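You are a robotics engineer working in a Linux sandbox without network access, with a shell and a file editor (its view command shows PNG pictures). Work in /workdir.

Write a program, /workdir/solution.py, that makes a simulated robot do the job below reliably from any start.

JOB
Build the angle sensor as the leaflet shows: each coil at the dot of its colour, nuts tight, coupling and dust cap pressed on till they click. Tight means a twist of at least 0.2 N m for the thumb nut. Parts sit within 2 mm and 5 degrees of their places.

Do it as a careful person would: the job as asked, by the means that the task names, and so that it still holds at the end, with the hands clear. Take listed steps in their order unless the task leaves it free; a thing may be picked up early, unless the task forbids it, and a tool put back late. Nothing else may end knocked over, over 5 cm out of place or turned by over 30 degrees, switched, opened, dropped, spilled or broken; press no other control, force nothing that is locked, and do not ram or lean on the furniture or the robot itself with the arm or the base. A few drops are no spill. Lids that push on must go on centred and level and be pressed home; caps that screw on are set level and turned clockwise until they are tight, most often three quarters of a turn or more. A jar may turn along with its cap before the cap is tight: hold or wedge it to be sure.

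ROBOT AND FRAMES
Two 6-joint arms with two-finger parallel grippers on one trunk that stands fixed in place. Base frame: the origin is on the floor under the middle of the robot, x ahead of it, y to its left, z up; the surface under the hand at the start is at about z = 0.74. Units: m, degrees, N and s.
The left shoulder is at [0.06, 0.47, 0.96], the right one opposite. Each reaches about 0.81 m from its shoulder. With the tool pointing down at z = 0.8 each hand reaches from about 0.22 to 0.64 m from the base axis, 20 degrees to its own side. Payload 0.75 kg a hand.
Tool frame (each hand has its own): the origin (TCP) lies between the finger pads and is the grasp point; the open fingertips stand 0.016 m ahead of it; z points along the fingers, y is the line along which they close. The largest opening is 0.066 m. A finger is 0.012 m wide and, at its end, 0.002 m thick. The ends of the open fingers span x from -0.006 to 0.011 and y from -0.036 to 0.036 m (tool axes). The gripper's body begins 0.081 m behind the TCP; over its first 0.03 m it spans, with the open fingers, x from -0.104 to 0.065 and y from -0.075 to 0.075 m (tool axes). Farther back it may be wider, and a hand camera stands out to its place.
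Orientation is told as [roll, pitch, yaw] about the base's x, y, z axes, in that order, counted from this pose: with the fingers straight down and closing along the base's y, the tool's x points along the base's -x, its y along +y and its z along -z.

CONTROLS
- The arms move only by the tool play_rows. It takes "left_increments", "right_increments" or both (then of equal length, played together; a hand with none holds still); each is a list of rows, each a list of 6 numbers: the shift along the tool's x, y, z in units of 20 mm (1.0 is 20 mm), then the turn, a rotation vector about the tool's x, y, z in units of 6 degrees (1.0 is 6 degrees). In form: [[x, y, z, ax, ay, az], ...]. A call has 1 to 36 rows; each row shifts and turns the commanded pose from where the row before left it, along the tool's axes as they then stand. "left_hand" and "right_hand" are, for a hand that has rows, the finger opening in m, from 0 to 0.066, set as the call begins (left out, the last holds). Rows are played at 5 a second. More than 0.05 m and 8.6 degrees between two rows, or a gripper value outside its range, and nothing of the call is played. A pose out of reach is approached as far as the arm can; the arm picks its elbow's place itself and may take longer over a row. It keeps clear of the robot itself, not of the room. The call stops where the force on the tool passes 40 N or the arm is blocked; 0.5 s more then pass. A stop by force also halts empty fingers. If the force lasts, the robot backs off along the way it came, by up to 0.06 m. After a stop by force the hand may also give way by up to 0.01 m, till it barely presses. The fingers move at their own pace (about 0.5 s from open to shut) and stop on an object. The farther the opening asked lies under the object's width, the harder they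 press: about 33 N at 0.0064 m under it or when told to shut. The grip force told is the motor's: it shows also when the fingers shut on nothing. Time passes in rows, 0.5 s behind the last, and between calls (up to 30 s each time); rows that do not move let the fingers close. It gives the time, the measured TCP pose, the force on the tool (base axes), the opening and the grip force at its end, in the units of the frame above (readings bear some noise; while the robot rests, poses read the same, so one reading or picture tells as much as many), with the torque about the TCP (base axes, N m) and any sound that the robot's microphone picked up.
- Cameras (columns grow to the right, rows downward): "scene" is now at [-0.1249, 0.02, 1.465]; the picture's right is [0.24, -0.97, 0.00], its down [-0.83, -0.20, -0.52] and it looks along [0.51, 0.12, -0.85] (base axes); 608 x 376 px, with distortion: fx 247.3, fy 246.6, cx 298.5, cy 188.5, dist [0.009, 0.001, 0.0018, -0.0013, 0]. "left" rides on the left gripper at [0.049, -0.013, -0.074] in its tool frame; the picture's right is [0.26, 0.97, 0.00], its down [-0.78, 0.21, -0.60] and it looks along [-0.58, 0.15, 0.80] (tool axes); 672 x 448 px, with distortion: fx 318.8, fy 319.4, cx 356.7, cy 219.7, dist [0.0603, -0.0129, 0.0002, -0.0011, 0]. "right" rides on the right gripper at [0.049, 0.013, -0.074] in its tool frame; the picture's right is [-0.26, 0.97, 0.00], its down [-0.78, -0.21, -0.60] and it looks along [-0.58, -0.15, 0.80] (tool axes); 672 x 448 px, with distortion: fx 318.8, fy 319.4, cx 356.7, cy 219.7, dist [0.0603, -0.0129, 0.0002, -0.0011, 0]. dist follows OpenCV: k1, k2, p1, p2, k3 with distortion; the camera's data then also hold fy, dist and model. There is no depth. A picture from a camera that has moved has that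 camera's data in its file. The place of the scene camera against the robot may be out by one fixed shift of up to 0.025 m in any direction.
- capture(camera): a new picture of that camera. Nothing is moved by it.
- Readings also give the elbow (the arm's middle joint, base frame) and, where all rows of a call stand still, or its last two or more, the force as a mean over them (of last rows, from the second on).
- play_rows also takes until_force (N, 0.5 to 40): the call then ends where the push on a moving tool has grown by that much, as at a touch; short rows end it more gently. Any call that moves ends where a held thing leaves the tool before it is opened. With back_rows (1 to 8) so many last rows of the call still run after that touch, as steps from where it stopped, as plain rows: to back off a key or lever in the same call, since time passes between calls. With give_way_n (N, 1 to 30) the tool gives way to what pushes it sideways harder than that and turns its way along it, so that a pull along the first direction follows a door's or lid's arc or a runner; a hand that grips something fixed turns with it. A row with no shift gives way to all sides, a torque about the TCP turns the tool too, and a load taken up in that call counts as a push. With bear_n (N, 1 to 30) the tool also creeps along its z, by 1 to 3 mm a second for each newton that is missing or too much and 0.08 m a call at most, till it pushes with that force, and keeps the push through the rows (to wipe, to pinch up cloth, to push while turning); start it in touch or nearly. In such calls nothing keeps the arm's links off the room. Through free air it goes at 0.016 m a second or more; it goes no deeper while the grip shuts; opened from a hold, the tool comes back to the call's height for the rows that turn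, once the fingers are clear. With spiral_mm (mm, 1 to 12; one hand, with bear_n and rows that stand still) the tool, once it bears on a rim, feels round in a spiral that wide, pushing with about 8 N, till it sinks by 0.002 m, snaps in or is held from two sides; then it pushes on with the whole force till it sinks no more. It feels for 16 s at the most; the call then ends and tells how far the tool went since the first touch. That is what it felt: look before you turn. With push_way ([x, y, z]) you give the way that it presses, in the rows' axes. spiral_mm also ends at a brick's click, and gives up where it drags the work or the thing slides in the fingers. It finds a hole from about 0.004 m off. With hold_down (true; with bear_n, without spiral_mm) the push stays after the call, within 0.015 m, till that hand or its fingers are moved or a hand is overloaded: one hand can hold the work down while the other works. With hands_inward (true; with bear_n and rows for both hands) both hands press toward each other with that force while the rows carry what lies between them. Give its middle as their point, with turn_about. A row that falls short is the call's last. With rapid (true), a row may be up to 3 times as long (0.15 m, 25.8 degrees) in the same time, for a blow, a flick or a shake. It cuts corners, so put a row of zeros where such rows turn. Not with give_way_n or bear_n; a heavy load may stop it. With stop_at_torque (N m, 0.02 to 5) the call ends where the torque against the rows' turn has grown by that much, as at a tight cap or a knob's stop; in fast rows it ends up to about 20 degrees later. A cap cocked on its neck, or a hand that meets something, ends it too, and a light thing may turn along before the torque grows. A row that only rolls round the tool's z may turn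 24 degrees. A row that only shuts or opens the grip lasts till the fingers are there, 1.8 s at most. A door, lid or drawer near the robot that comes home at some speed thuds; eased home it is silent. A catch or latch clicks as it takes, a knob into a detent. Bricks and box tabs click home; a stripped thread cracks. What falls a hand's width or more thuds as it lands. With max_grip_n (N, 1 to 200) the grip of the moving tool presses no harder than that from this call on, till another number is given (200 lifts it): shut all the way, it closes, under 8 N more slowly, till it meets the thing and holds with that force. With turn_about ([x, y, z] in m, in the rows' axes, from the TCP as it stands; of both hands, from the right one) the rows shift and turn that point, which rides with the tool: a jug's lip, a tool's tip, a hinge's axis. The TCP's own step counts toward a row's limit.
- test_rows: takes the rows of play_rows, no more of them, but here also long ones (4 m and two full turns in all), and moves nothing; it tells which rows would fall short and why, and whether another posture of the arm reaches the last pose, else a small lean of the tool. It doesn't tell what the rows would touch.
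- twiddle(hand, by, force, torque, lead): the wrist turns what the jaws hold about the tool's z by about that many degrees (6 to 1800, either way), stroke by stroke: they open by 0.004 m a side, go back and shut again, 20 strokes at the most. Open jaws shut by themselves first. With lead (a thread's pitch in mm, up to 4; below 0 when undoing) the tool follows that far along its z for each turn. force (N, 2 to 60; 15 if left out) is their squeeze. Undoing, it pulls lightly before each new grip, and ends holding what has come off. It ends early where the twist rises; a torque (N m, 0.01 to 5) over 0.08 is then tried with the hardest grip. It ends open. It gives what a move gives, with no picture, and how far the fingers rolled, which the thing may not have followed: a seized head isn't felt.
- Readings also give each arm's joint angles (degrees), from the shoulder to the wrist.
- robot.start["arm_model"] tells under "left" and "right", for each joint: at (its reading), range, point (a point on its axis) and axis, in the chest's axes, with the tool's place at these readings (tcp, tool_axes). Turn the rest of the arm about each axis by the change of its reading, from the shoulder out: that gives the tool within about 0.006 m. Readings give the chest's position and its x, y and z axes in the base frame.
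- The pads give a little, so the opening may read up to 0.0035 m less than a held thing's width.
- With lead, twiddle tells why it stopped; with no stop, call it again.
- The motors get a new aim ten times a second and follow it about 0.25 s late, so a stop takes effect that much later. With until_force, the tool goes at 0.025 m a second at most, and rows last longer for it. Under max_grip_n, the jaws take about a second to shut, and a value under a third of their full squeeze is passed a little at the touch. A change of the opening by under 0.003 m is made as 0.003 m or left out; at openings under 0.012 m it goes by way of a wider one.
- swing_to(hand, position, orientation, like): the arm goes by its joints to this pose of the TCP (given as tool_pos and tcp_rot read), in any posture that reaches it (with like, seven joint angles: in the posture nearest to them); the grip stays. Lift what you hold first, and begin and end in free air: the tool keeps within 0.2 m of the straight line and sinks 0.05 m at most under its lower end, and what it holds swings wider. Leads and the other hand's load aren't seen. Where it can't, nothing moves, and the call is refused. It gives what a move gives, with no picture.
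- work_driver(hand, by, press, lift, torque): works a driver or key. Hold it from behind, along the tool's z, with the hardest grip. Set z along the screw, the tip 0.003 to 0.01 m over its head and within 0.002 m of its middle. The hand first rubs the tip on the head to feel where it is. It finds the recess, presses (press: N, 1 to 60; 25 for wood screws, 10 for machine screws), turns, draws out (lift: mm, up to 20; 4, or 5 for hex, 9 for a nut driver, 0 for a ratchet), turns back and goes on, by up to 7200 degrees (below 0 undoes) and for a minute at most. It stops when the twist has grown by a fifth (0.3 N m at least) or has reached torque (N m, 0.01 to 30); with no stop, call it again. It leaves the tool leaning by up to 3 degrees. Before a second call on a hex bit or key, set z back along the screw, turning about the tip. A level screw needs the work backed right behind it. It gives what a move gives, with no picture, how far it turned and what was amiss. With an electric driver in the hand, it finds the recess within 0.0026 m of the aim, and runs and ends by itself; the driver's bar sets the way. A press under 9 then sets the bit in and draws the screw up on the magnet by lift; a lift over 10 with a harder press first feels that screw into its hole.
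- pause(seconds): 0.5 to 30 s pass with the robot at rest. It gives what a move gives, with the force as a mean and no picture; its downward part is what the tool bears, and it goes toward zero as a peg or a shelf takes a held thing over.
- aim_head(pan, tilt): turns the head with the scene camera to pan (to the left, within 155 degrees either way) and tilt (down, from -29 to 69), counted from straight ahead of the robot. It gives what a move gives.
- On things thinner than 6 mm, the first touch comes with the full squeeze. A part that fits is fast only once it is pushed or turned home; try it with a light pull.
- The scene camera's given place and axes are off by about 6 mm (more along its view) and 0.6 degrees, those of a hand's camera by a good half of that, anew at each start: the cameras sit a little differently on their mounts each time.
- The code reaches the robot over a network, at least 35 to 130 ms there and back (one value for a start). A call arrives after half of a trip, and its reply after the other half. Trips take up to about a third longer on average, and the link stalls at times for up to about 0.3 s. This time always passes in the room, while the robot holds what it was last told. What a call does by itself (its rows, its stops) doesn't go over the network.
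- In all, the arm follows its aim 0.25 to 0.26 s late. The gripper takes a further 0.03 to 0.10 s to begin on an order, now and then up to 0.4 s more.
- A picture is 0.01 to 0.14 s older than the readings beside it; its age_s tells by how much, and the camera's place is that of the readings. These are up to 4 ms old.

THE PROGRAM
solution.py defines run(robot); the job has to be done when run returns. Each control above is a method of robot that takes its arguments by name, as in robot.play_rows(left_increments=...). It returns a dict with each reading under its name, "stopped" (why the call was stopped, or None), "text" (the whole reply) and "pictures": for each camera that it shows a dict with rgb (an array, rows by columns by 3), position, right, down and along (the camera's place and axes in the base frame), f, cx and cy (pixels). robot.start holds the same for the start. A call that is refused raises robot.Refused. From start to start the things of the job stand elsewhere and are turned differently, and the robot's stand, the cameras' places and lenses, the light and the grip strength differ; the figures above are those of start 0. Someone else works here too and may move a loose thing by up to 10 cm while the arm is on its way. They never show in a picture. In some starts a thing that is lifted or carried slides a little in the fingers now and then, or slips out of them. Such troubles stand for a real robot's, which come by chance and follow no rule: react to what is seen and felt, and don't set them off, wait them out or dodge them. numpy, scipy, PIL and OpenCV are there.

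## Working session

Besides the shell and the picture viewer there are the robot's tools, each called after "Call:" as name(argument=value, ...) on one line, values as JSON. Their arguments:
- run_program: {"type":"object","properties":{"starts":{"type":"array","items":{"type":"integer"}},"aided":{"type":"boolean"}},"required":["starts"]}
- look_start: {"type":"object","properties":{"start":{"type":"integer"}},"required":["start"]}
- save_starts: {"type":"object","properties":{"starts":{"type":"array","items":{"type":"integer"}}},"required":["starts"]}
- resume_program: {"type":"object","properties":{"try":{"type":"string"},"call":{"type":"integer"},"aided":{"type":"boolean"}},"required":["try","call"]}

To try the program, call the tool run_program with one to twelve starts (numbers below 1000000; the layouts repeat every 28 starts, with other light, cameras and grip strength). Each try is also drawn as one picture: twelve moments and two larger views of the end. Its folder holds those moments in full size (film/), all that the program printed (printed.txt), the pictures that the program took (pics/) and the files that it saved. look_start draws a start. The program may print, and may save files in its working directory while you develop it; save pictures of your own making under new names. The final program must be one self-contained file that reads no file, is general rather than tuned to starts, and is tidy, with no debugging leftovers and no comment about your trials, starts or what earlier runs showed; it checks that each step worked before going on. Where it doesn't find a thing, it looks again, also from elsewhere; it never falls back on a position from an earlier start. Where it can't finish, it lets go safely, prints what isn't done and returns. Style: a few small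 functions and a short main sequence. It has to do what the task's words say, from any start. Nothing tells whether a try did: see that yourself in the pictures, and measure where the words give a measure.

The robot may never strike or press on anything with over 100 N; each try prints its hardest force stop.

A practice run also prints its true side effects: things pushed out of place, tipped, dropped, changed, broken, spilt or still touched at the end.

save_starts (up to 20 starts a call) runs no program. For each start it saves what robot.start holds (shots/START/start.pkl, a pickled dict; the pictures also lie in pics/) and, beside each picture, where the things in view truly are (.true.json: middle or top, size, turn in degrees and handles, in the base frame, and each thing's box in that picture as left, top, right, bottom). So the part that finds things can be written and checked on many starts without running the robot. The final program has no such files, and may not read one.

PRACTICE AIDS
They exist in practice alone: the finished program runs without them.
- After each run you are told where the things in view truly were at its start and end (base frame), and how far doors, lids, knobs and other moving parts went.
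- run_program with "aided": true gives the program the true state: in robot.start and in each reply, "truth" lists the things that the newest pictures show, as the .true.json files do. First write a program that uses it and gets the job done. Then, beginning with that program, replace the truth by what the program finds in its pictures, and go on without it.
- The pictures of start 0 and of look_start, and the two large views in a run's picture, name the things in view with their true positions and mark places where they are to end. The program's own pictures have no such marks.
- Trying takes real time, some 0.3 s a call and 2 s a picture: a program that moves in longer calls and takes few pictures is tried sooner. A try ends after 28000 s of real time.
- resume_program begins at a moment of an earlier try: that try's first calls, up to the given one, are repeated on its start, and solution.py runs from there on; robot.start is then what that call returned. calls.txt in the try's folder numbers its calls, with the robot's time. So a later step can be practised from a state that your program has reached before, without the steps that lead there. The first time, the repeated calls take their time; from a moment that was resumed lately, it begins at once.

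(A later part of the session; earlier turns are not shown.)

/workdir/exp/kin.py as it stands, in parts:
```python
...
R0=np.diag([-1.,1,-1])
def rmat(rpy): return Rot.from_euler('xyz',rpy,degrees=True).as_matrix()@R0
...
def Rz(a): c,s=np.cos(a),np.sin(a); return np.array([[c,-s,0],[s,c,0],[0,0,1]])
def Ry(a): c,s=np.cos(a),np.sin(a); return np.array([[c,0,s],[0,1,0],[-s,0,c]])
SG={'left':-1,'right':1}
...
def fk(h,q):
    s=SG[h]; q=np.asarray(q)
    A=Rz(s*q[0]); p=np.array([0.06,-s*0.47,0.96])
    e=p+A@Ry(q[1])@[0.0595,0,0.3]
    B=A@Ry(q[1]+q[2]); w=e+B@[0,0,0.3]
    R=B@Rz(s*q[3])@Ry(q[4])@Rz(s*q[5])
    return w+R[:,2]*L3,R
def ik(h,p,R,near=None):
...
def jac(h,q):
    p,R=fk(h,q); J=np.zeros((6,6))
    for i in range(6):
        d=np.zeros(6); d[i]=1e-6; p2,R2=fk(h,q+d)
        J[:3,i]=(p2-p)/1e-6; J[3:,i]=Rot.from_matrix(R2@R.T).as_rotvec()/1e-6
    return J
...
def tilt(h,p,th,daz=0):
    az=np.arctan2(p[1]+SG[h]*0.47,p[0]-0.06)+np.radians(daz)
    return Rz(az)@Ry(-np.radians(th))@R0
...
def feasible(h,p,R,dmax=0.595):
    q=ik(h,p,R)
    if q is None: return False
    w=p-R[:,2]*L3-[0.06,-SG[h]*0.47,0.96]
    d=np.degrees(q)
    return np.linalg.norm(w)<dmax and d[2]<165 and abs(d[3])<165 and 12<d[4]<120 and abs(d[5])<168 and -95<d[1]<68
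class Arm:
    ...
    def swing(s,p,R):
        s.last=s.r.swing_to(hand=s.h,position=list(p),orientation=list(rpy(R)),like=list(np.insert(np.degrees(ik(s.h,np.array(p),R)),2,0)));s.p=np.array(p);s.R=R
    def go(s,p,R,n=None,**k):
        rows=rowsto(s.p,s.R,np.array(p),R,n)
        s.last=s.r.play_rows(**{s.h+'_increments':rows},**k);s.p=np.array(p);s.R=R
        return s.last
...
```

View /workdir/v/a.png

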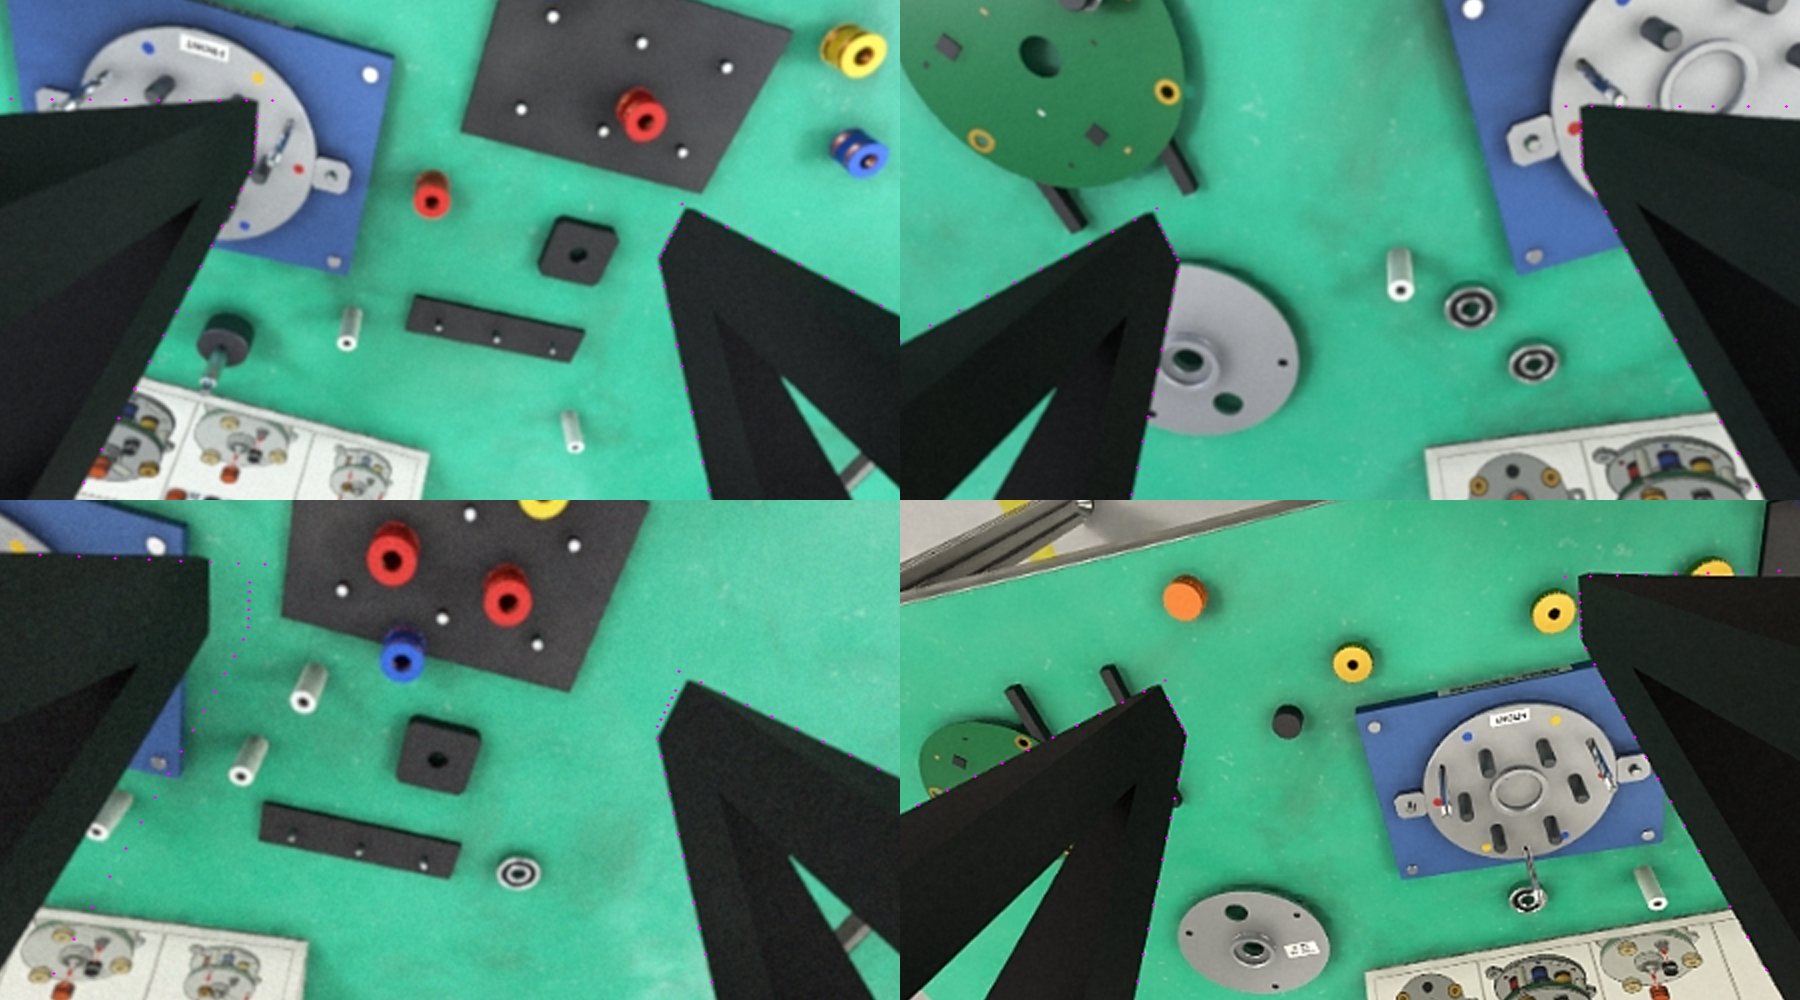

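```bash
cd /workdir; cat > exp/e3.py <<'EOF'
def run(robot):
    log=[];rng=np.random.default_rng(int(robot.start['left_tool_pos'][0]*1e4))
    A={h:Arm(robot,h,log) for h in SG}
    for h in SG: A[h].swing([0.3,-0.42*SG[h],1.02],R0)
    def rec(a,tag):
        r=dict(a.last);r.pop('pictures',None);log.append((a.h,tag,ik(a.h,a.p,a.R),r))
    a=A['left'];h='left'
    p=np.array([0.5,0.05,0.9]);R=tilt(h,p,25)
    a.swing(p+[0,0,.03],R);a.go(p,R);rec(a,'first')
    for i in range(4): a.go(p,R,1);rec(a,'zero1')
    for i in range(3): a.go(p,R,10);rec(a,'zero10')
    for i in range(6): a.go(p+[0,0,1e-4*(i%2)],R,1);rec(a,'tiny1')
    for i in range(4): a.go(p+[0,0,1e-4*(i%2)],R,10);rec(a,'tiny10')
    for n in(1,4,10):
        for i in range(6):
            a.go(p+[0,0,.02],R,1);a.go(p,R,n);rec(a,'down%d'%n)
    a.last=robot.pause(seconds=1);rec(a,'pause')
    for h in SG:
        a=A[h];n=0
        while n<25:
            p=np.array([rng.uniform(.3,.6),-SG[h]*rng.uniform(-.05,.45),rng.uniform(.88,.98)]);R=tilt(h,p,rng.uniform(0,40),rng.uniform(-40,40))
            if not feasible(h,p,R): continue
            a.swing(p,R);n+=1;rec(a,'swing')
            q=ik(h,p,R)+np.radians(rng.choice([-1,1],6)*rng.uniform(2.5,3.5,6))
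            p2,R2=fk(h,q)
            if feasible(h,p2,R2) and p2[2]>.86: a.go(p2,R2,3);rec(a,'step')
        a.swing([0.3,-0.42*SG[h],1.02],R0)
    pickle.dump(log,open('log.pkl','wb'))
EOF
cat exp/kin.py exp/e3.py > solution.py
```

```text
(no output)
```

Call:
run_program(starts=[3,4,5,6])

```text
start 3: the program ran to its end; ended at 227 s after 159 calls; force stops 0; side effects: none; picture: runs/008_start3/film.png
truly, at the start (base frame, m): coil middle [0.439, 0.258, 0.759], turned -79.0 degrees; coil middle [0.399, 0.372, 0.753], turned 20.0 degrees; coil middle [0.426, 0.204, 0.759], turned -89.0 degrees; coil middle [0.466, 0.144, 0.756], turned -130.0 degrees; coil middle [0.342, 0.191, 0.753], turned -123.0 degrees; coil middle [0.568, 0.317, 0.753], turned -5.0 degrees; ball bearing middle [0.327, 0.274, 0.745], turned -40.0 degrees; ball bearing middle [0.635, 0.092, 0.745], turned 56.0 degrees; magnet shaft middle [0.554, 0.159, 0.779], turned -173.0 degrees; spacer middle [0.401, 0.429, 0.759], turned -8.0 degrees; spacer middle [0.662, 0.291, 0.759], turned 77.0 degrees; spacer middle [0.532, 0.356, 0.759], turned -28.0 degrees; round circuit board middle [0.45, -0.41, 0.753], turned -71.0 degrees; end plate middle [0.687, -0.304, 0.751], turned -38.0 degrees; thumb nut middle [0.369, 0.074, 0.747], turned 43.0 degrees; thumb nut middle [0.381, -0.101, 0.747], turned -39.0 degrees
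truly, at the end (base frame, m): coil middle [0.439, 0.258, 0.759], turned -79.0 degrees; coil middle [0.399, 0.372, 0.753], turned 20.0 degrees; coil middle [0.426, 0.204, 0.759], turned -89.0 degrees; coil middle [0.466, 0.144, 0.756], turned -130.0 degrees; coil middle [0.342, 0.191, 0.753], turned -123.0 degrees; coil middle [0.568, 0.317, 0.753], turned -5.0 degrees; ball bearing middle [0.327, 0.274, 0.745], turned -40.0 degrees; ball bearing middle [0.635, 0.092, 0.745], turned 56.0 degrees; magnet shaft middle [0.554, 0.159, 0.779], turned -173.0 degrees; spacer middle [0.401, 0.429, 0.759], turned -8.0 degrees; spacer middle [0.662, 0.291, 0.759], turned 77.0 degrees; spacer middle [0.532, 0.356, 0.759], turned -28.0 degrees; round circuit board middle [0.45, -0.41, 0.753], turned -71.0 degrees; end plate middle [0.687, -0.304, 0.751], turned -38.0 degrees; thumb nut middle [0.369, 0.074, 0.747], turned 43.0 degrees; thumb nut middle [0.381, -0.101, 0.747], turned -39.0 degrees

start 4: the program ran to its end; ended at 219 s after 159 calls; force stops 0; side effects: none; picture: runs/008_start4/film.png
truly, at the start (base frame, m): coil middle [0.422, 0.423, 0.759], turned -98.0 degrees; coil middle [0.328, 0.5, 0.753], turned 78.0 degrees; coil middle [0.336, 0.347, 0.753], turned -52.0 degrees; coil middle [0.418, 0.361, 0.759], turned -141.0 degrees; coil middle [0.367, 0.423, 0.759], turned 33.0 degrees; coil middle [0.47, 0.378, 0.759], turned 36.0 degrees; ball bearing middle [0.624, 0.499, 0.745], turned 130.0 degrees; ball bearing middle [0.652, 0.113, 0.745], turned -70.0 degrees; magnet shaft middle [0.39, 0.223, 0.779], turned 5.0 degrees; spacer middle [0.567, 0.299, 0.759], turned 131.0 degrees; spacer middle [0.506, 0.329, 0.759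], turned -74.0 degrees; spacer middle [0.637, 0.214, 0.759], turned 2.0 degrees; round circuit board middle [0.411, -0.239, 0.759], turned 172.0 degrees; end plate middle [0.614, -0.248, 0.751], turned -164.0 degrees; thumb nut middle [0.324, 0.271, 0.747], turned -33.0 degrees; thumb nut middle [0.331, 0.213, 0.747], turned 4.0 degrees
truly, at the end (base frame, m): coil middle [0.422, 0.423, 0.759], turned -98.0 degrees; coil middle [0.328, 0.5, 0.753], turned 78.0 degrees; coil middle [0.336, 0.347, 0.753], turned -52.0 degrees; coil middle [0.418, 0.361, 0.759], turned -141.0 degrees; coil middle [0.367, 0.423, 0.759], turned 33.0 degrees; coil middle [0.47, 0.378, 0.759], turned 36.0 degrees; ball bearing middle [0.624, 0.499, 0.745], turned 130.0 degrees; ball bearing middle [0.652, 0.113, 0.745], turned -70.0 degrees; magnet shaft middle [0.39, 0.223, 0.779], turned 5.0 degrees; spacer middle [0.567, 0.299, 0.759], turned 131.0 degrees; spacer middle [0.506, 0.329, 0.759], turned -74.0 degrees; spacer middle [0.637, 0.214, 0.759], turned 2.0 degrees; round circuit board middle [0.411, -0.239, 0.759], turned 172.0 degrees; end plate middle [0.614, -0.248, 0.751], turned -164.0 degrees; thumb nut middle [0.324, 0.271, 0.747], turned -33.0 degrees; thumb nut middle [0.331, 0.213, 0.747], turned 4.0 degrees

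start 5: the program ran to its end; ended at 220 s after 157 calls; force stops 0; side effects: none; picture: runs/008_start5/film.png
truly, at the start (base frame, m): coil middle [0.434, 0.218, 0.753], turned -62.0 degrees; coil middle [0.348, 0.464, 0.753], turned -141.0 degrees; coil middle [0.245, 0.207, 0.753], turned -40.0 degrees; coil middle [0.356, 0.194, 0.756], turned -93.0 degrees; coil middle [0.307, 0.324, 0.759], turned 176.0 degrees; coil middle [0.324, 0.392, 0.756], turned 172.0 degrees; ball bearing middle [0.241, 0.065, 0.745], turned 176.0 degrees; ball bearing middle [0.484, -0.132, 0.745], turned -112.0 degrees; magnet shaft middle [0.652, 0.357, 0.779], turned 143.0 degrees; spacer middle [0.402, 0.401, 0.759], turned 85.0 degrees; spacer middle [0.603, 0.107, 0.759], turned 72.0 degrees; spacer middle [0.448, 0.388, 0.759], turned 1.0 degrees; round circuit board middle [0.302, -0.295, 0.762], turned 104.0 degrees; end plate middle [0.528, -0.279, 0.751], turned -9.0 degrees; thumb nut middle [0.252, 0.156, 0.747], turned 73.0 degrees; thumb nut middle [0.221, -0.015, 0.747], turned 8.0 degrees
truly, at the end (base frame, m): coil middle [0.434, 0.218, 0.753], turned -62.0 degrees; coil middle [0.348, 0.464, 0.753], turned -141.0 degrees; coil middle [0.245, 0.207, 0.753], turned -40.0 degrees; coil middle [0.356, 0.194, 0.756], turned -93.0 degrees; coil middle [0.307, 0.324, 0.759], turned 176.0 degrees; coil middle [0.324, 0.392, 0.756], turned 172.0 degrees; ball bearing middle [0.241, 0.065, 0.745], turned 176.0 degrees; ball bearing middle [0.484, -0.132, 0.745], turned -112.0 degrees; magnet shaft middle [0.652, 0.357, 0.779], turned 143.0 degrees; spacer middle [0.402, 0.401, 0.759], turned 85.0 degrees; spacer middle [0.603, 0.107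, 0.759], turned 72.0 degrees; spacer middle [0.448, 0.388, 0.759], turned 1.0 degrees; round circuit board middle [0.302, -0.295, 0.762], turned 104.0 degrees; end plate middle [0.528, -0.279, 0.751], turned -9.0 degrees; thumb nut middle [0.252, 0.156, 0.747], turned 73.0 degrees; thumb nut middle [0.221, -0.015, 0.747], turned 8.0 degrees

start 6: the program ran to its end; ended at 217 s after 160 calls; force stops 0; side effects: none; picture: runs/008_start6/film.png
truly, at the start (base frame, m): coil middle [0.528, 0.26, 0.753], turned 57.0 degrees; coil middle [0.462, 0.484, 0.753], turned 149.0 degrees; coil middle [0.409, 0.299, 0.759], turned -87.0 degrees; coil middle [0.43, 0.231, 0.752], turned 0.0 degrees; coil middle [0.38, 0.381, 0.759], turned 11.0 degrees; coil middle [0.431, 0.388, 0.759], turned -30.0 degrees; ball bearing middle [0.337, 0.156, 0.745], turned 87.0 degrees; ball bearing middle [0.395, 0.021, 0.745], turned 114.0 degrees; magnet shaft middle [0.569, 0.277, 0.759], turned -172.0 degrees; spacer middle [0.375, 0.503, 0.759], turned -112.0 degrees; spacer middle [0.525, 0.429, 0.759], turned -147.0 degrees; spacer middle [0.411, 0.19, 0.759], turned -159.0 degrees; round circuit board middle [0.38, -0.185, 0.763], turned -88.0 degrees; end plate middle [0.616, -0.218, 0.751], turned 7.0 degrees; thumb nut middle [0.323, 0.237, 0.747], turned -53.0 degrees; thumb nut middle [0.417, -0.045, 0.747], turned -65.0 degrees
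truly, at the end (base frame, m): coil middle [0.528, 0.26, 0.753], turned 57.0 degrees; coil middle [0.462, 0.484, 0.753], turned 149.0 degrees; coil middle [0.409, 0.299, 0.759], turned -87.0 degrees; coil middle [0.43, 0.231, 0.752], turned 0.0 degrees; coil middle [0.38, 0.381, 0.759], turned 11.0 degrees; coil middle [0.431, 0.388, 0.759], turned -30.0 degrees; ball bearing middle [0.337, 0.156, 0.745], turned 87.0 degrees; ball bearing middle [0.395, 0.021, 0.745], turned 114.0 degrees; magnet shaft middle [0.569, 0.277, 0.759], turned -172.0 degrees; spacer middle [0.375, 0.503, 0.759], turned -112.0 degrees; spacer middle [0.525, 0.429, 0.759], turned -147.0 degrees; spacer middle [0.411, 0.19, 0.759], turned -159.0 degrees; round circuit board middle [0.38, -0.185, 0.763], turned -88.0 degrees; end plate middle [0.616, -0.218, 0.751], turned 7.0 degrees; thumb nut middle [0.323, 0.237, 0.747], turned -53.0 degrees; thumb nut middle [0.417, -0.045, 0.747], turned -65.0 degrees
```

```bash
cd /workdir; ls -la --time-style=full-iso runs/008*/printed.txt runs/008*/solution.py runs/008*/log.pkl | cut -c30-; cat > t12.py <<'EOF'
import sys; sys.path.insert(0,'exp')
from kin import *
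np.set_printoptions(precision=2,suppress=True,linewidth=200)
import glob
for n,f in enumerate(sorted(glob.glob('runs/008*/log.pkl'))):
    log=pickle.load(open(f,'rb'))
    Q=lambda h,r:ik(h,r[h+'_tool_pos'],rmat(r[h+'_tcp_rot']))
    if n==0:
        for h,t,q,r in log:
            if t not in('swing','step'): print(t,np.degrees(Q(h,r)-q),(r[h+'_tool_pos']-fk(h,q)[0])*1000)
    for H in SG:
        X=[];Y=[];S=[]
        for i,(h,t,q,r) in enumerate(log):
            if t=='step' and h==H:
                qm=Q(h,r);J=jac(h,qm);p,R=fk(h,qm)
                A=Rz(SG[h]*qm[0]);u=(A@Ry(qm[1])@[.0595,0,.3]);fo=A@Ry(qm[1]+qm[2])@[0,0,.3];rad=A[:,0]
                X.append([u@rad,fo@rad,R[:,2]@rad*.2]+list(-(J[:3]+np.cross(J[3:].T,-R[:,2]*0.0).T)[2][3:5]));Y.append(np.degrees(qm-q));S.append(np.sign(q-log[i-1][2]))
        X,Y,S=map(np.array,(X,Y,S));o=[]
        for j,c in enumerate([[],[0,1,2],[1,2],[3],[4],[]]):
            A=np.c_[-S[:,j],X[:,c]];s=np.linalg.lstsq(A,Y[:,j],rcond=None)[0];o.append('%s %.2f'%(s,(A@s-Y[:,j]).std()))
        print(H,' | '.join(o))
EOF
python3 t12.py
```

```text
77 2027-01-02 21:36:07.048194029 +0000 runs/008_start3/log.pkl
 0 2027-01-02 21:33:38.307351258 +0000 runs/008_start3/printed.txt
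49 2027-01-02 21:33:37.949373995 +0000 runs/008_start3/solution.py
60 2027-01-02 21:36:08.999674147 +0000 runs/008_start4/log.pkl
 0 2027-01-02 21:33:39.439376635 +0000 runs/008_start4/printed.txt
49 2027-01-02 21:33:39.155065162 +0000 runs/008_start4/solution.py
09 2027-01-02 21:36:08.817616836 +0000 runs/008_start5/log.pkl
 0 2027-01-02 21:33:38.949084875 +0000 runs/008_start5/printed.txt
49 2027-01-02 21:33:38.580993396 +0000 runs/008_start5/solution.py
38 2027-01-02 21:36:03.317359210 +0000 runs/008_start6/log.pkl
 0 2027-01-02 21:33:38.676167979 +0000 runs/008_start6/printed.txt
49 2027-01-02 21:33:38.325674806 +0000 runs/008_start6/solution.py
first [-0.06  0.52 -0.01  0.26  0.39 -0.16] [-1.3  1.2 -6. ]
zero1 [-0.05  0.55 -0.02  0.25  0.37 -0.15] [-1.3  1.1 -6.2]
zero1 [-0.05  0.55 -0.02  0.25  0.37 -0.15] [-1.3  1.1 -6.2]
zero1 [-0.05  0.55 -0.02  0.25  0.37 -0.15] [-1.3  1.1 -6.2]
zero1 [-0.05  0.55 -0.02  0.25  0.37 -0.15] [-1.3  1.1 -6.2]
zero10 [-0.05  0.55 -0.01  0.25  0.36 -0.15] [-1.3  1.1 -6.3]
zero10 [-0.06  0.54  0.02  0.26  0.35 -0.16] [-1.3  1.2 -6.3]
zero10 [-0.06  0.54  0.02  0.26  0.35 -0.16] [-1.3  1.2 -6.3]
tiny1 [-0.06  0.54  0.02  0.26  0.35 -0.16] [-1.3  1.2 -6.3]
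tiny1 [-0.06  0.54  0.03  0.26  0.33 -0.16] [-1.3  1.2 -6.4]
tiny1 [-0.06  0.54  0.02  0.26  0.35 -0.16] [-1.3  1.2 -6.3]
tiny1 [-0.06  0.54  0.03  0.26  0.33 -0.16] [-1.3  1.2 -6.4]
tiny1 [-0.05  0.54  0.08  0.25  0.27 -0.15] [-1.4  1.2 -6.7]
tiny1 [-0.06  0.57  0.06  0.26  0.27 -0.16] [-1.3  1.2 -6.8]
tiny10 [-0.05  0.54  0.08  0.25  0.27 -0.15] [-1.4  1.2 -6.7]
tiny10 [-0.05  0.56  0.1   0.25  0.24 -0.15] [-1.4  1.2 -6.9]
tiny10 [-0.05  0.55  0.09  0.25  0.26 -0.15] [-1.4  1.2 -6.8]
tiny10 [-0.05  0.56  0.1   0.25  0.24 -0.15] [-1.4  1.2 -6.9]
down1 [-0.07  0.63 -0.13  0.26  0.51 -0.17] [-1.2  1.2 -6.5]
down1 [-0.01  0.53  0.68  0.1  -0.01 -0.01] [ -2.8   2.4 -10. ]
down1 [-0.05  0.65  0.18  0.17  0.28 -0.18] [-1.7  1.7 -8.4]
down1 [-0.05  0.64 -0.08  0.17  0.34 -0.18] [-1.   1.  -6.8]
down1 [-0.02  0.68 -0.04  0.03  0.46 -0.06] [-1.4  1.5 -7.6]
down1 [-0.01  0.69  0.19  0.02  0.41 -0.06] [-2.1  2.1 -9.2]
down4 [ 0.    0.67  0.11  0.01  0.32 -0.03] [-1.7  1.5 -8.3]
down4 [-0.02  0.62 -0.16  0.03  0.44 -0.06] [-0.9  1.  -6.2]
down4 [-0.02  0.65 -0.1   0.03  0.45 -0.07] [-1.1  1.3 -6.9]
down4 [-0.02  0.64  0.12  0.03  0.33 -0.06] [-1.6  1.7 -8.1]
down4 [-0.03  0.67  0.03  0.03  0.3  -0.07] [-1.2  1.4 -7.7]
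down4 [-0.03  0.64 -0.03  0.03  0.49 -0.07] [-1.4  1.6 -7.3]
down10 [-0.04  0.69 -0.45  0.04  0.76 -0.09] [-0.6  1.  -5.5]
down10 [-0.02  0.76 -0.64  0.03  0.78 -0.07] [-0.2  0.4 -5. ]
down10 [-0.05  0.77 -0.64  0.04  0.77 -0.1 ] [ 0.   0.6 -5.1]
down10 [-0.03  0.81 -0.73  0.03  0.82 -0.08] [ 0.   0.3 -5. ]
down10 [-0.05  0.9  -1.06  0.04  1.06 -0.1 ] [ 0.6 -0.  -4.2]
down10 [-0.03  0.95 -1.2   0.03  1.16 -0.08] [ 0.7 -0.3 -3.9]
pause [-0.03  0.95 -1.2   0.03  1.16 -0.08] [ 0.7 -0.3 -3.9]
left [0.26] 0.14 | [ 0.61  3.07  2.71 -1.72] 0.21 | [0.44 1.95 0.52] 0.23 | [0.2  3.84] 0.17 | [0.12 1.19] 0.21 | [0.31] 0.26
right [0.21] 0.15 | [0.66 2.03 2.24 1.85] 0.16 | [0.49 1.82 1.07] 0.21 | [0.13 3.5 ] 0.13 | [0.17 1.22] 0.19 | [0.26] 0.24
left [0.28] 0.13 | [0.62 3.25 1.61 0.98] 0.15 | [0.52 2.02 1.  ] 0.16 | [0.08 2.5 ] 0.22 | [0.08 2.08] 0.15 | [0.4] 0.26
right [0.22] 0.09 | [ 0.68  3.26  2.79 -2.42] 0.15 | [0.49 1.6  1.93] 0.17 | [0.13 2.35] 0.20 | [0.15 1.47] 0.18 | [0.36] 0.27
left [0.24] 0.08 | [0.7  3.5  1.57 1.15] 0.17 | [ 0.46  2.3  -0.51] 0.23 | [0.21 3.33] 0.20 | [0.16 1.55] 0.21 | [0.36] 0.23
right [0.2] 0.11 | [ 0.74  4.3   1.35 -0.14] 0.19 | [0.52 1.68 2.31] 0.31 | [0.07 3.62] 0.23 | [0.17 1.05] 0.24 | [0.29] 0.29
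left [0.21] 0.13 | [0.65 2.85 1.75 2.45] 0.20 | [ 0.55  3.28 -3.93] 0.25 | [0.15 1.55] 0.20 | [0.22 1.54] 0.24 | [0.33] 0.25
right [0.25] 0.13 | [ 0.64  2.95  2.37 -0.95] 0.17 | [0.55 1.66 0.86] 0.16 | [0.2  6.16] 0.21 | [0.19 3.01] 0.18 | [0.27] 0.33
```

```bash
cd /workdir && ls -la . src exp runs && cat src/a_geom.py src/c_vis.py
```

```text
.:
total 116
drwxr-xr-x  9 agent agent 4096 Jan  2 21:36 .
drwxr-xr-x 22 root  root  4096 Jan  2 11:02 ..
-rw-r--r--  1 agent agent 5242 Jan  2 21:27 cams7.pkl
-rw-r--r--  1 agent agent 5242 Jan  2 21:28 cams7b.pkl
-rw-r--r--  1 agent agent 2975 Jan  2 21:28 dev.py
drwxr-xr-x  2 agent agent 4096 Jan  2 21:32 exp
-rw-r--r--  1 agent agent  763 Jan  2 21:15 mont.py
drwxr-xr-x  2 agent agent 4096 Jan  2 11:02 pics
drwxr-xr-x 12 agent agent 4096 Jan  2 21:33 runs
drwxr-xr-x 32 agent agent 4096 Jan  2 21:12 shots
-rw-r--r--  1 agent agent 4549 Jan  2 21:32 solution.py
drwxr-xr-x  2 agent agent 4096 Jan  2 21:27 src
drwxr-xr-x  3 agent agent 4096 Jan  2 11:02 start0
-rw-r--r--  1 agent agent 1071 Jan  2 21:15 t1.py
-rw-r--r--  1 agent agent 1178 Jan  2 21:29 t10.py
-rw-r--r--  1 agent agent 2842 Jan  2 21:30 t11.py
-rw-r--r--  1 agent agent 1130 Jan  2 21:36 t12.py
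-rw-r--r--  1 agent agent  683 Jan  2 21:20 t2.py
-rw-r--r--  1 agent agent  873 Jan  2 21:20 t3.py
-rw-r--r--  1 agent agent  288 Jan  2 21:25 t4.py
-rw-r--r--  1 agent agent 2382 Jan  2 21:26 t5.py
-rw-r--r--  1 agent agent 2069 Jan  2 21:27 t6.py
-rw-r--r--  1 agent agent  502 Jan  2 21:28 t7.py
-rw-r--r--  1 agent agent 1548 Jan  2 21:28 t8.py
-rw-r--r--  1 agent agent  842 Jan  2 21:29 t9.py
drwxr-xr-x  2 agent agent 4096 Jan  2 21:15 v

exp:
total 24
drwxr-xr-x 2 agent agent 4096 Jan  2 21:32 .
drwxr-xr-x 9 agent agent 4096 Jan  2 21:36 ..
-rw-r--r-- 1 agent agent  935 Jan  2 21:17 e1.py
-rw-r--r-- 1 agent agent 1368 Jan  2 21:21 e2.py
-rw-r--r-- 1 agent agent 1376 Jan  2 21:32 e3.py
-rw-r--r-- 1 agent agent 3173 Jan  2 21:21 kin.py

runs:
total 48
drwxr-xr-x 12 agent agent 4096 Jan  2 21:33 .
drwxr-xr-x  9 agent agent 4096 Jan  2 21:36 ..
drwxr-xr-x  3 agent agent 4096 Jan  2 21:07 002_start1
drwxr-xr-x  4 agent agent 4096 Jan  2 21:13 004_start0
drwxr-xr-x  4 agent agent 4096 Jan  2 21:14 005_start0
drwxr-xr-x  4 agent agent 4096 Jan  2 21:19 006_start0
drwxr-xr-x  4 agent agent 4096 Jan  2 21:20 006_start1
drwxr-xr-x  4 agent agent 4096 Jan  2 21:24 007_start0
drwxr-xr-x  4 agent agent 4096 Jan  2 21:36 008_start3
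drwxr-xr-x  4 agent agent 4096 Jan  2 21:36 008_start4
drwxr-xr-x  4 agent agent 4096 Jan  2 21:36 008_start5
drwxr-xr-x  4 agent agent 4096 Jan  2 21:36 008_start6

src:
total 24
drwxr-xr-x 2 agent agent  4096 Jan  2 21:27 .
drwxr-xr-x 9 agent agent  4096 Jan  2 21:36 ..
-rw-r--r-- 1 agent agent  1381 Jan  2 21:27 a_geom.py
-rw-r--r-- 1 agent agent 11124 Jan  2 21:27 c_vis.py
import itertools
from collections import namedtuple

import cv2
import numpy as np
from scipy.spatial.transform import Rotation

MM = 0.001
DEG = np.pi / 180
UP = np.array([0.0, 0.0, 1.0])


# ---------------------------------------------------------------- poses

def turn(vector):
    return cv2.Rodrigues(np.asarray(vector, float))[0]


def turn_of(matrix):
    return Rotation.from_matrix(matrix).as_rotvec()


def rot_y(angle):
    return turn([0, angle, 0])


def rot_z(angle):
    return turn([0, 0, angle])


def pose(place=(0, 0, 0), axes=np.eye(3)):
    out = np.eye(4)
    out[:3, :3], out[:3, 3] = axes, place
    return out


def inv(a):
    return pose(-a[:3, :3].T @ a[:3, 3], a[:3, :3].T)


def carry(a, points):
    return np.asarray(points) @ a[:3, :3].T + a[:3, 3]


def shifted(a, by):
    return pose(a[:3, 3] + by, a[:3, :3])


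def nudged(a, step):
    """The pose shifted by step[:3] and turned about its own origin by step[3:]."""
    return pose(a[:3, 3] + step[:3], turn(step[3:]) @ a[:3, :3])


def step_between(a, b):
    return np.r_[b[:3, 3] - a[:3, 3], turn_of(b[:3, :3] @ a[:3, :3].T)]


def unit(v):
    return v / np.maximum(np.linalg.norm(v, axis=-1, keepdims=True), 1e-12)


def polar(radius, degrees):
    return radius * np.cos(degrees * DEG), radius * np.sin(degrees * DEG)


def wrap(angle):
    return (angle + np.pi) % (2 * np.pi) - np.pi


# ---------------------------------------------------------------- shapes and their outlines

def tube(radius, z0, z1, at=(0, 0), bore=0.0, edges="tbs"):
    """An upright tube in mm. edges: t top rim, b bottom rim, s sides, i and j the bore's rims."""
    return at[0] * MM, at[1] * MM, z0 * MM, z1 * MM, radius * MM, bore * MM, edges


def ring(radius, z, at=(0, 0)):
    return at[0] * MM, at[1] * MM, z * MM, radius * MM


def polygon(corners, z):
    points = [np.array([x, y, z]) * MM for x, y in corners]
    return list(zip(points, points[1:] + points[:1]))


class Shape:
    """A rigid thing made of upright tubes, with further circles and lines that show on it."""

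    def __init__(self, tubes, rings=(), lines=()):
        self.tubes = np.array([t[:6] for t in tubes])
        rings, sides = list(rings), []
        for x, y, z0, z1, radius, bore, edges in tubes:
            rims = {"t": (z1, radius), "b": (z0, radius), "i": (z1, bore), "j": (z0, bore)}
            rings += [(x, y) + rims[e] for e in edges if e in rims]
            if "s" in edges:
                count = int(np.clip((z1 - z0) / (1.7 * MM), 1, 24))
                heights = z0 + (np.arange(count) + 0.5) / count * (z1 - z0)
                sides += [(x, y, z, radius, way) for z in heights for way in (-1, 1)]
        self.sides = np.array(sides).reshape(-1, 5)
        points, ways = [], []
        for x, y, z, radius in rings:
            count = int(np.clip(radius / (0.27 * MM), 16, 110))
            a = (np.arange(count) + 0.5) / count * 2 * np.pi
            points.append(np.c_[x + radius * np.cos(a), y + radius * np.sin(a), z + 0 * a])
            ways.append(np.c_[-np.sin(a), np.cos(a), 0 * a])
        for start, end in lines:
            count = int(np.clip(np.linalg.norm(end - start) / (3.1 * MM), 3, 36))
            points.append(start + np.outer((np.arange(count) + 0.5) / count, end - start))
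            ways.append(np.tile(unit(end - start), (count, 1)))
        self.points, self.ways = np.vstack(points), np.vstack(ways)

    def outline(self, eye):
        """Points on the edges as seen from eye, and the edges' directions there."""
        away = eye[:2] - self.sides[:, :2]
        radius = self.sides[:, 3]
        spread = np.arccos(np.minimum(radius / np.maximum(np.linalg.norm(away, axis=1), 1e-9), 1))
        a = np.arctan2(away[:, 1], away[:, 0]) + self.sides[:, 4] * spread
        sides = self.sides[:, :3] + radius[:, None] * np.c_[np.cos(a), np.sin(a), 0 * a]
        return np.vstack([self.points, sides]), np.vstack([self.ways, np.tile(UP, (len(a), 1))])

    def hides(self, eye, points, grow):
        """Which points the tubes, made larger by grow, hide from eye."""
        ray = points - eye
        x, y, z0, z1, radius, bore = (c[None, :] for c in self.tubes.T)
        dx, dy, dz = (np.where(abs(c) < 1e-9, 1e-9, c)[:, None] for c in ray.T)
        low, high = (z0 - grow - eye[2]) / dz, (z1 + grow - eye[2]) / dz
        flat = dx * dx + dy * dy
        middle = ((x - eye[0]) * dx + (y - eye[1]) * dy) / flat
        miss = (x - eye[0]) ** 2 + (y - eye[1]) ** 2 - middle ** 2 * flat
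        outer = np.sqrt(np.maximum((radius + grow) ** 2 - miss, 0) / flat)
        inner = np.sqrt(np.maximum(np.where(bore > 0, bore - grow, 0) ** 2 - miss, 0) / flat)
        enter = np.maximum(np.maximum(np.minimum(low, high), middle - outer), 0)
        leave = np.minimum(np.minimum(np.maximum(low, high), middle + outer), 1)
        return ((enter < leave) & ((enter < middle - inner) | (leave > middle + inner))).any(1)


class View:
    """A picture, the pose of its camera, and the part of it that the fingers leave free."""

    def __init__(self, picture, camera):
        self.rgb, self.camera = picture["rgb"], camera
        self.matrix = np.array([[picture["f"], 0, picture["cx"]], [0, picture["fy"], picture["cy"]], [0, 0, 1]])
        self.dist = np.asarray(picture["dist"], float)
        self.free = np.zeros(self.rgb.shape[:2], np.uint8)
        self.free[3:-3, 3:-3] = 1
        self.smooth = cv2.GaussianBlur(self.rgb.astype(np.float32), (0, 0), 0.7)
        self.slopes = [cv2.Scharr(self.smooth, cv2.CV_32F, 1 - k, k, scale=1 / 32) for k in (0, 1)]

    def pixels(self, points, camera=None):
        """Where the points show; those behind the camera land outside the picture."""
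        local = carry(inv(self.camera if camera is None else camera), points)
        depth = np.maximum(local[..., 2], 1e-3)
        x, y = np.clip(local[..., 0] / depth, -1.9, 1.9), np.clip(local[..., 1] / depth, -1.9, 1.9)
        k1, k2, p1, p2, _ = self.dist
        r2 = x * x + y * y
        gain = 1 + k1 * r2 + k2 * np.minimum(r2, 3) ** 2
        u = x * gain + 2 * p1 * x * y + p2 * (r2 + 2 * x * x)
        v = y * gain + p1 * (r2 + 2 * y * y) + 2 * p2 * x * y
        out = np.stack([u, v], -1) * self.matrix.diagonal()[:2] + self.matrix[:2, 2]
        return np.where(local[..., 2:] > 0.01, out, -1e3)

    def rays(self, pixels):
        flat = cv2.undistortPoints(np.asarray(pixels, float).reshape(-1, 1, 2), self.matrix, self.dist)[:, 0]
        return np.c_[flat, np.ones(len(flat))] @ self.camera[:3, :3].T

    def at_height(self, pixels, z):
        rays, eye = self.rays(pixels), self.camera[:3, 3]
        return eye + rays * ((z - eye[2]) / np.minimum(rays[:, 2], -1e-3))[:, None]

    def sample(self, image, pixels):
        grid = np.asarray(pixels, np.float32).reshape(len(pixels), -1, 2)
        out = cv2.remap(image, grid, None, cv2.INTER_LINEAR)
        return out.reshape(pixels.shape[:-1] + image.shape[2:])

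    def shows(self, pixels):
        u, v = np.rint(pixels).astype(int).T
        height, width = self.free.shape
        return self.free[np.clip(v, 0, height - 1), np.clip(u, 0, width - 1)] > 0

    def edge_strength(self, pixels, normals):
        """How much more the colour changes across the expected edge than along it."""
        gx, gy = (self.sample(s, pixels) for s in self.slopes)
        nx, ny = normals[:, 0, None, None], normals[:, 1, None, None]
        across = np.linalg.norm(gx * nx + gy * ny, axis=-1)
        along = np.linalg.norm(gx * ny - gy * nx, axis=-1)
        return np.maximum(across - along, 0)


Edges = namedtuple("Edges", "points pixels normals index")
Fit = namedtuple("Fit", "pose score count information")


def visible_edges(view, shape, place, others=()):
    """The edges of a shape at this place that the picture should show."""
    eye = view.camera[:3, 3]
    own_eye = carry(inv(place), eye)
    points, ways = shape.outline(own_eye)
    world = carry(place, points)
    pixels = view.pixels(world)
    index = np.flatnonzero(view.shows(pixels))
    index = index[~shape.hides(own_eye, points[index], -0.15 * MM)]
    for other, other_place in others:
        back = inv(other_place)
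        index = index[~other.hides(carry(back, eye), carry(back, world[index]), 0.6 * MM)]
    way = view.pixels(carry(place, points[index] + 0.2 * MM * ways[index])) - pixels[index]
    return Edges(world[index], pixels[index], unit(way[:, ::-1] * [1, -1]), index)


def find_edges(view, edges, reach):
    """For each expected edge point, the offset in pixels to the likeliest edge and its weight."""
    offsets = np.arange(-reach - 0.5, reach + 0.6, 0.5)
    strength = view.edge_strength(edges.pixels[:, None] + offsets[:, None] * edges.normals[:, None], edges.normals)
    middle = strength[:, 1:-1]
    peak = (middle >= strength[:, :-2]) & (middle > strength[:, 2:])
    merit = peak * middle / (middle + 6) * np.exp(-0.5 * (offsets[1:-1] / (0.8 * reach)) ** 2)
    best = merit.argmax(1)
    rows = np.arange(len(best))
    a, b, c = (strength[rows, best + k] for k in range(3))
    offset = offsets[best + 1] + 0.25 * np.clip((a - c) / np.minimum(a - 2 * b + c, -1e-6), -1, 1)
    return offset, peak[rows, best] * b * b / (b * b + 25)


def edge_gains(view, edges, centre):
    """Pixels that each edge point moves across its edge per shift and per turn about centre."""
    local = carry(inv(view.camera), edges.points)
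    scale = view.matrix[0, 0] / local[:, 2:]
    push = np.c_[edges.normals, -(edges.normals * local[:, :2]).sum(1) / local[:, 2]] * scale
    push = push @ view.camera[:3, :3].T
    return np.c_[push, np.cross(edges.points - centre, push)]


def fit_shape(view, shape, guess, spread, others=(), reaches=(6, 4, 3, 2, 2, 1.5), start=None):
    """Pulls a shape onto the picture's edges. spread is the covariance of the guess."""
    prior = np.linalg.inv(spread)
    place, information = guess if start is None else start, prior
    for reach in reaches:
        edges = visible_edges(view, shape, place, others)
        if len(edges.index) < 8:
            return Fit(guess, 0.0, 0, prior)
        offset, weight = find_edges(view, edges, reach)
        gains, drift, step = edge_gains(view, edges, place[:3, 3]), step_between(guess, place), np.zeros(6)
        for width in (0.7 * reach, 0.4 * reach, 0.3 * reach):
            trust = weight / (1 + ((offset - gains @ step) / width) ** 2) ** 2
            trust *= 0.5 / max(0.3 * reach, 0.5) ** 2
            information = prior + gains.T @ (trust[:, None] * gains)
            step = np.linalg.solve(information, gains.T @ (trust * offset) - prior @ drift)
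        place = nudged(place, step)
    score = np.mean(weight / (1 + ((offset - gains @ step) / 0.8) ** 4))
    return Fit(place, score, len(offset), information)


def likely_shifts(view, edges, reach, count):
    """The shifts of the picture, within reach pixels, at which the edges fit best."""
    stride = max(1.0, reach / 22)
    line = np.arange(-reach, reach + 0.1, stride)
    shifts = np.stack(np.meshgrid(line, line), -1).reshape(-1, 2)
    pick = np.linspace(0, len(edges.index) - 1, min(len(edges.index), 120)).astype(int)
    strength = view.edge_strength(edges.pixels[pick, None] + shifts, edges.normals[pick])
    merit = (strength / (strength + 4)).mean(0).reshape(len(line), -1)
    peaks = np.flatnonzero(merit == cv2.dilate(merit, np.ones((5, 5))))
    return shifts[peaks[np.argsort(-merit.ravel()[peaks])[:count]]]


def search_shape(view, shape, guess, spread, others=(), reach=20, count=3, reaches=(4, 3, 2, 2, 1.5)):
    """As fit_shape, from a guess that may be out by up to reach pixels."""
    edges = visible_edges(view, shape, guess, others)
    if len(edges.index) < 8:
        return Fit(guess, 0.0, 0, np.linalg.inv(spread))
    gains = edge_gains(view, edges, guess[:3, 3])
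    solve = np.linalg.solve(np.linalg.inv(spread) + gains.T @ gains, gains.T)
    fits = [fit_shape(view, shape, guess, spread, others, reaches, nudged(guess, solve @ (edges.normals @ shift)))
            for shift in likely_shifts(view, edges, reach, count)]
    return max(fits, key=lambda fit: fit.score * min(1, fit.count / (0.7 * len(edges.index))))


def spread_of(shift_mm, turn_deg, axes=np.eye(3)):
    """Covariance of a pose from its standard deviations along and about the given axes."""
    frame = np.kron(np.eye(2), axes)
    sigma = np.r_[np.broadcast_to(shift_mm, 3) * MM, np.broadcast_to(turn_deg, 3) * DEG]
    return frame @ np.diag(sigma ** 2) @ frame.T
```

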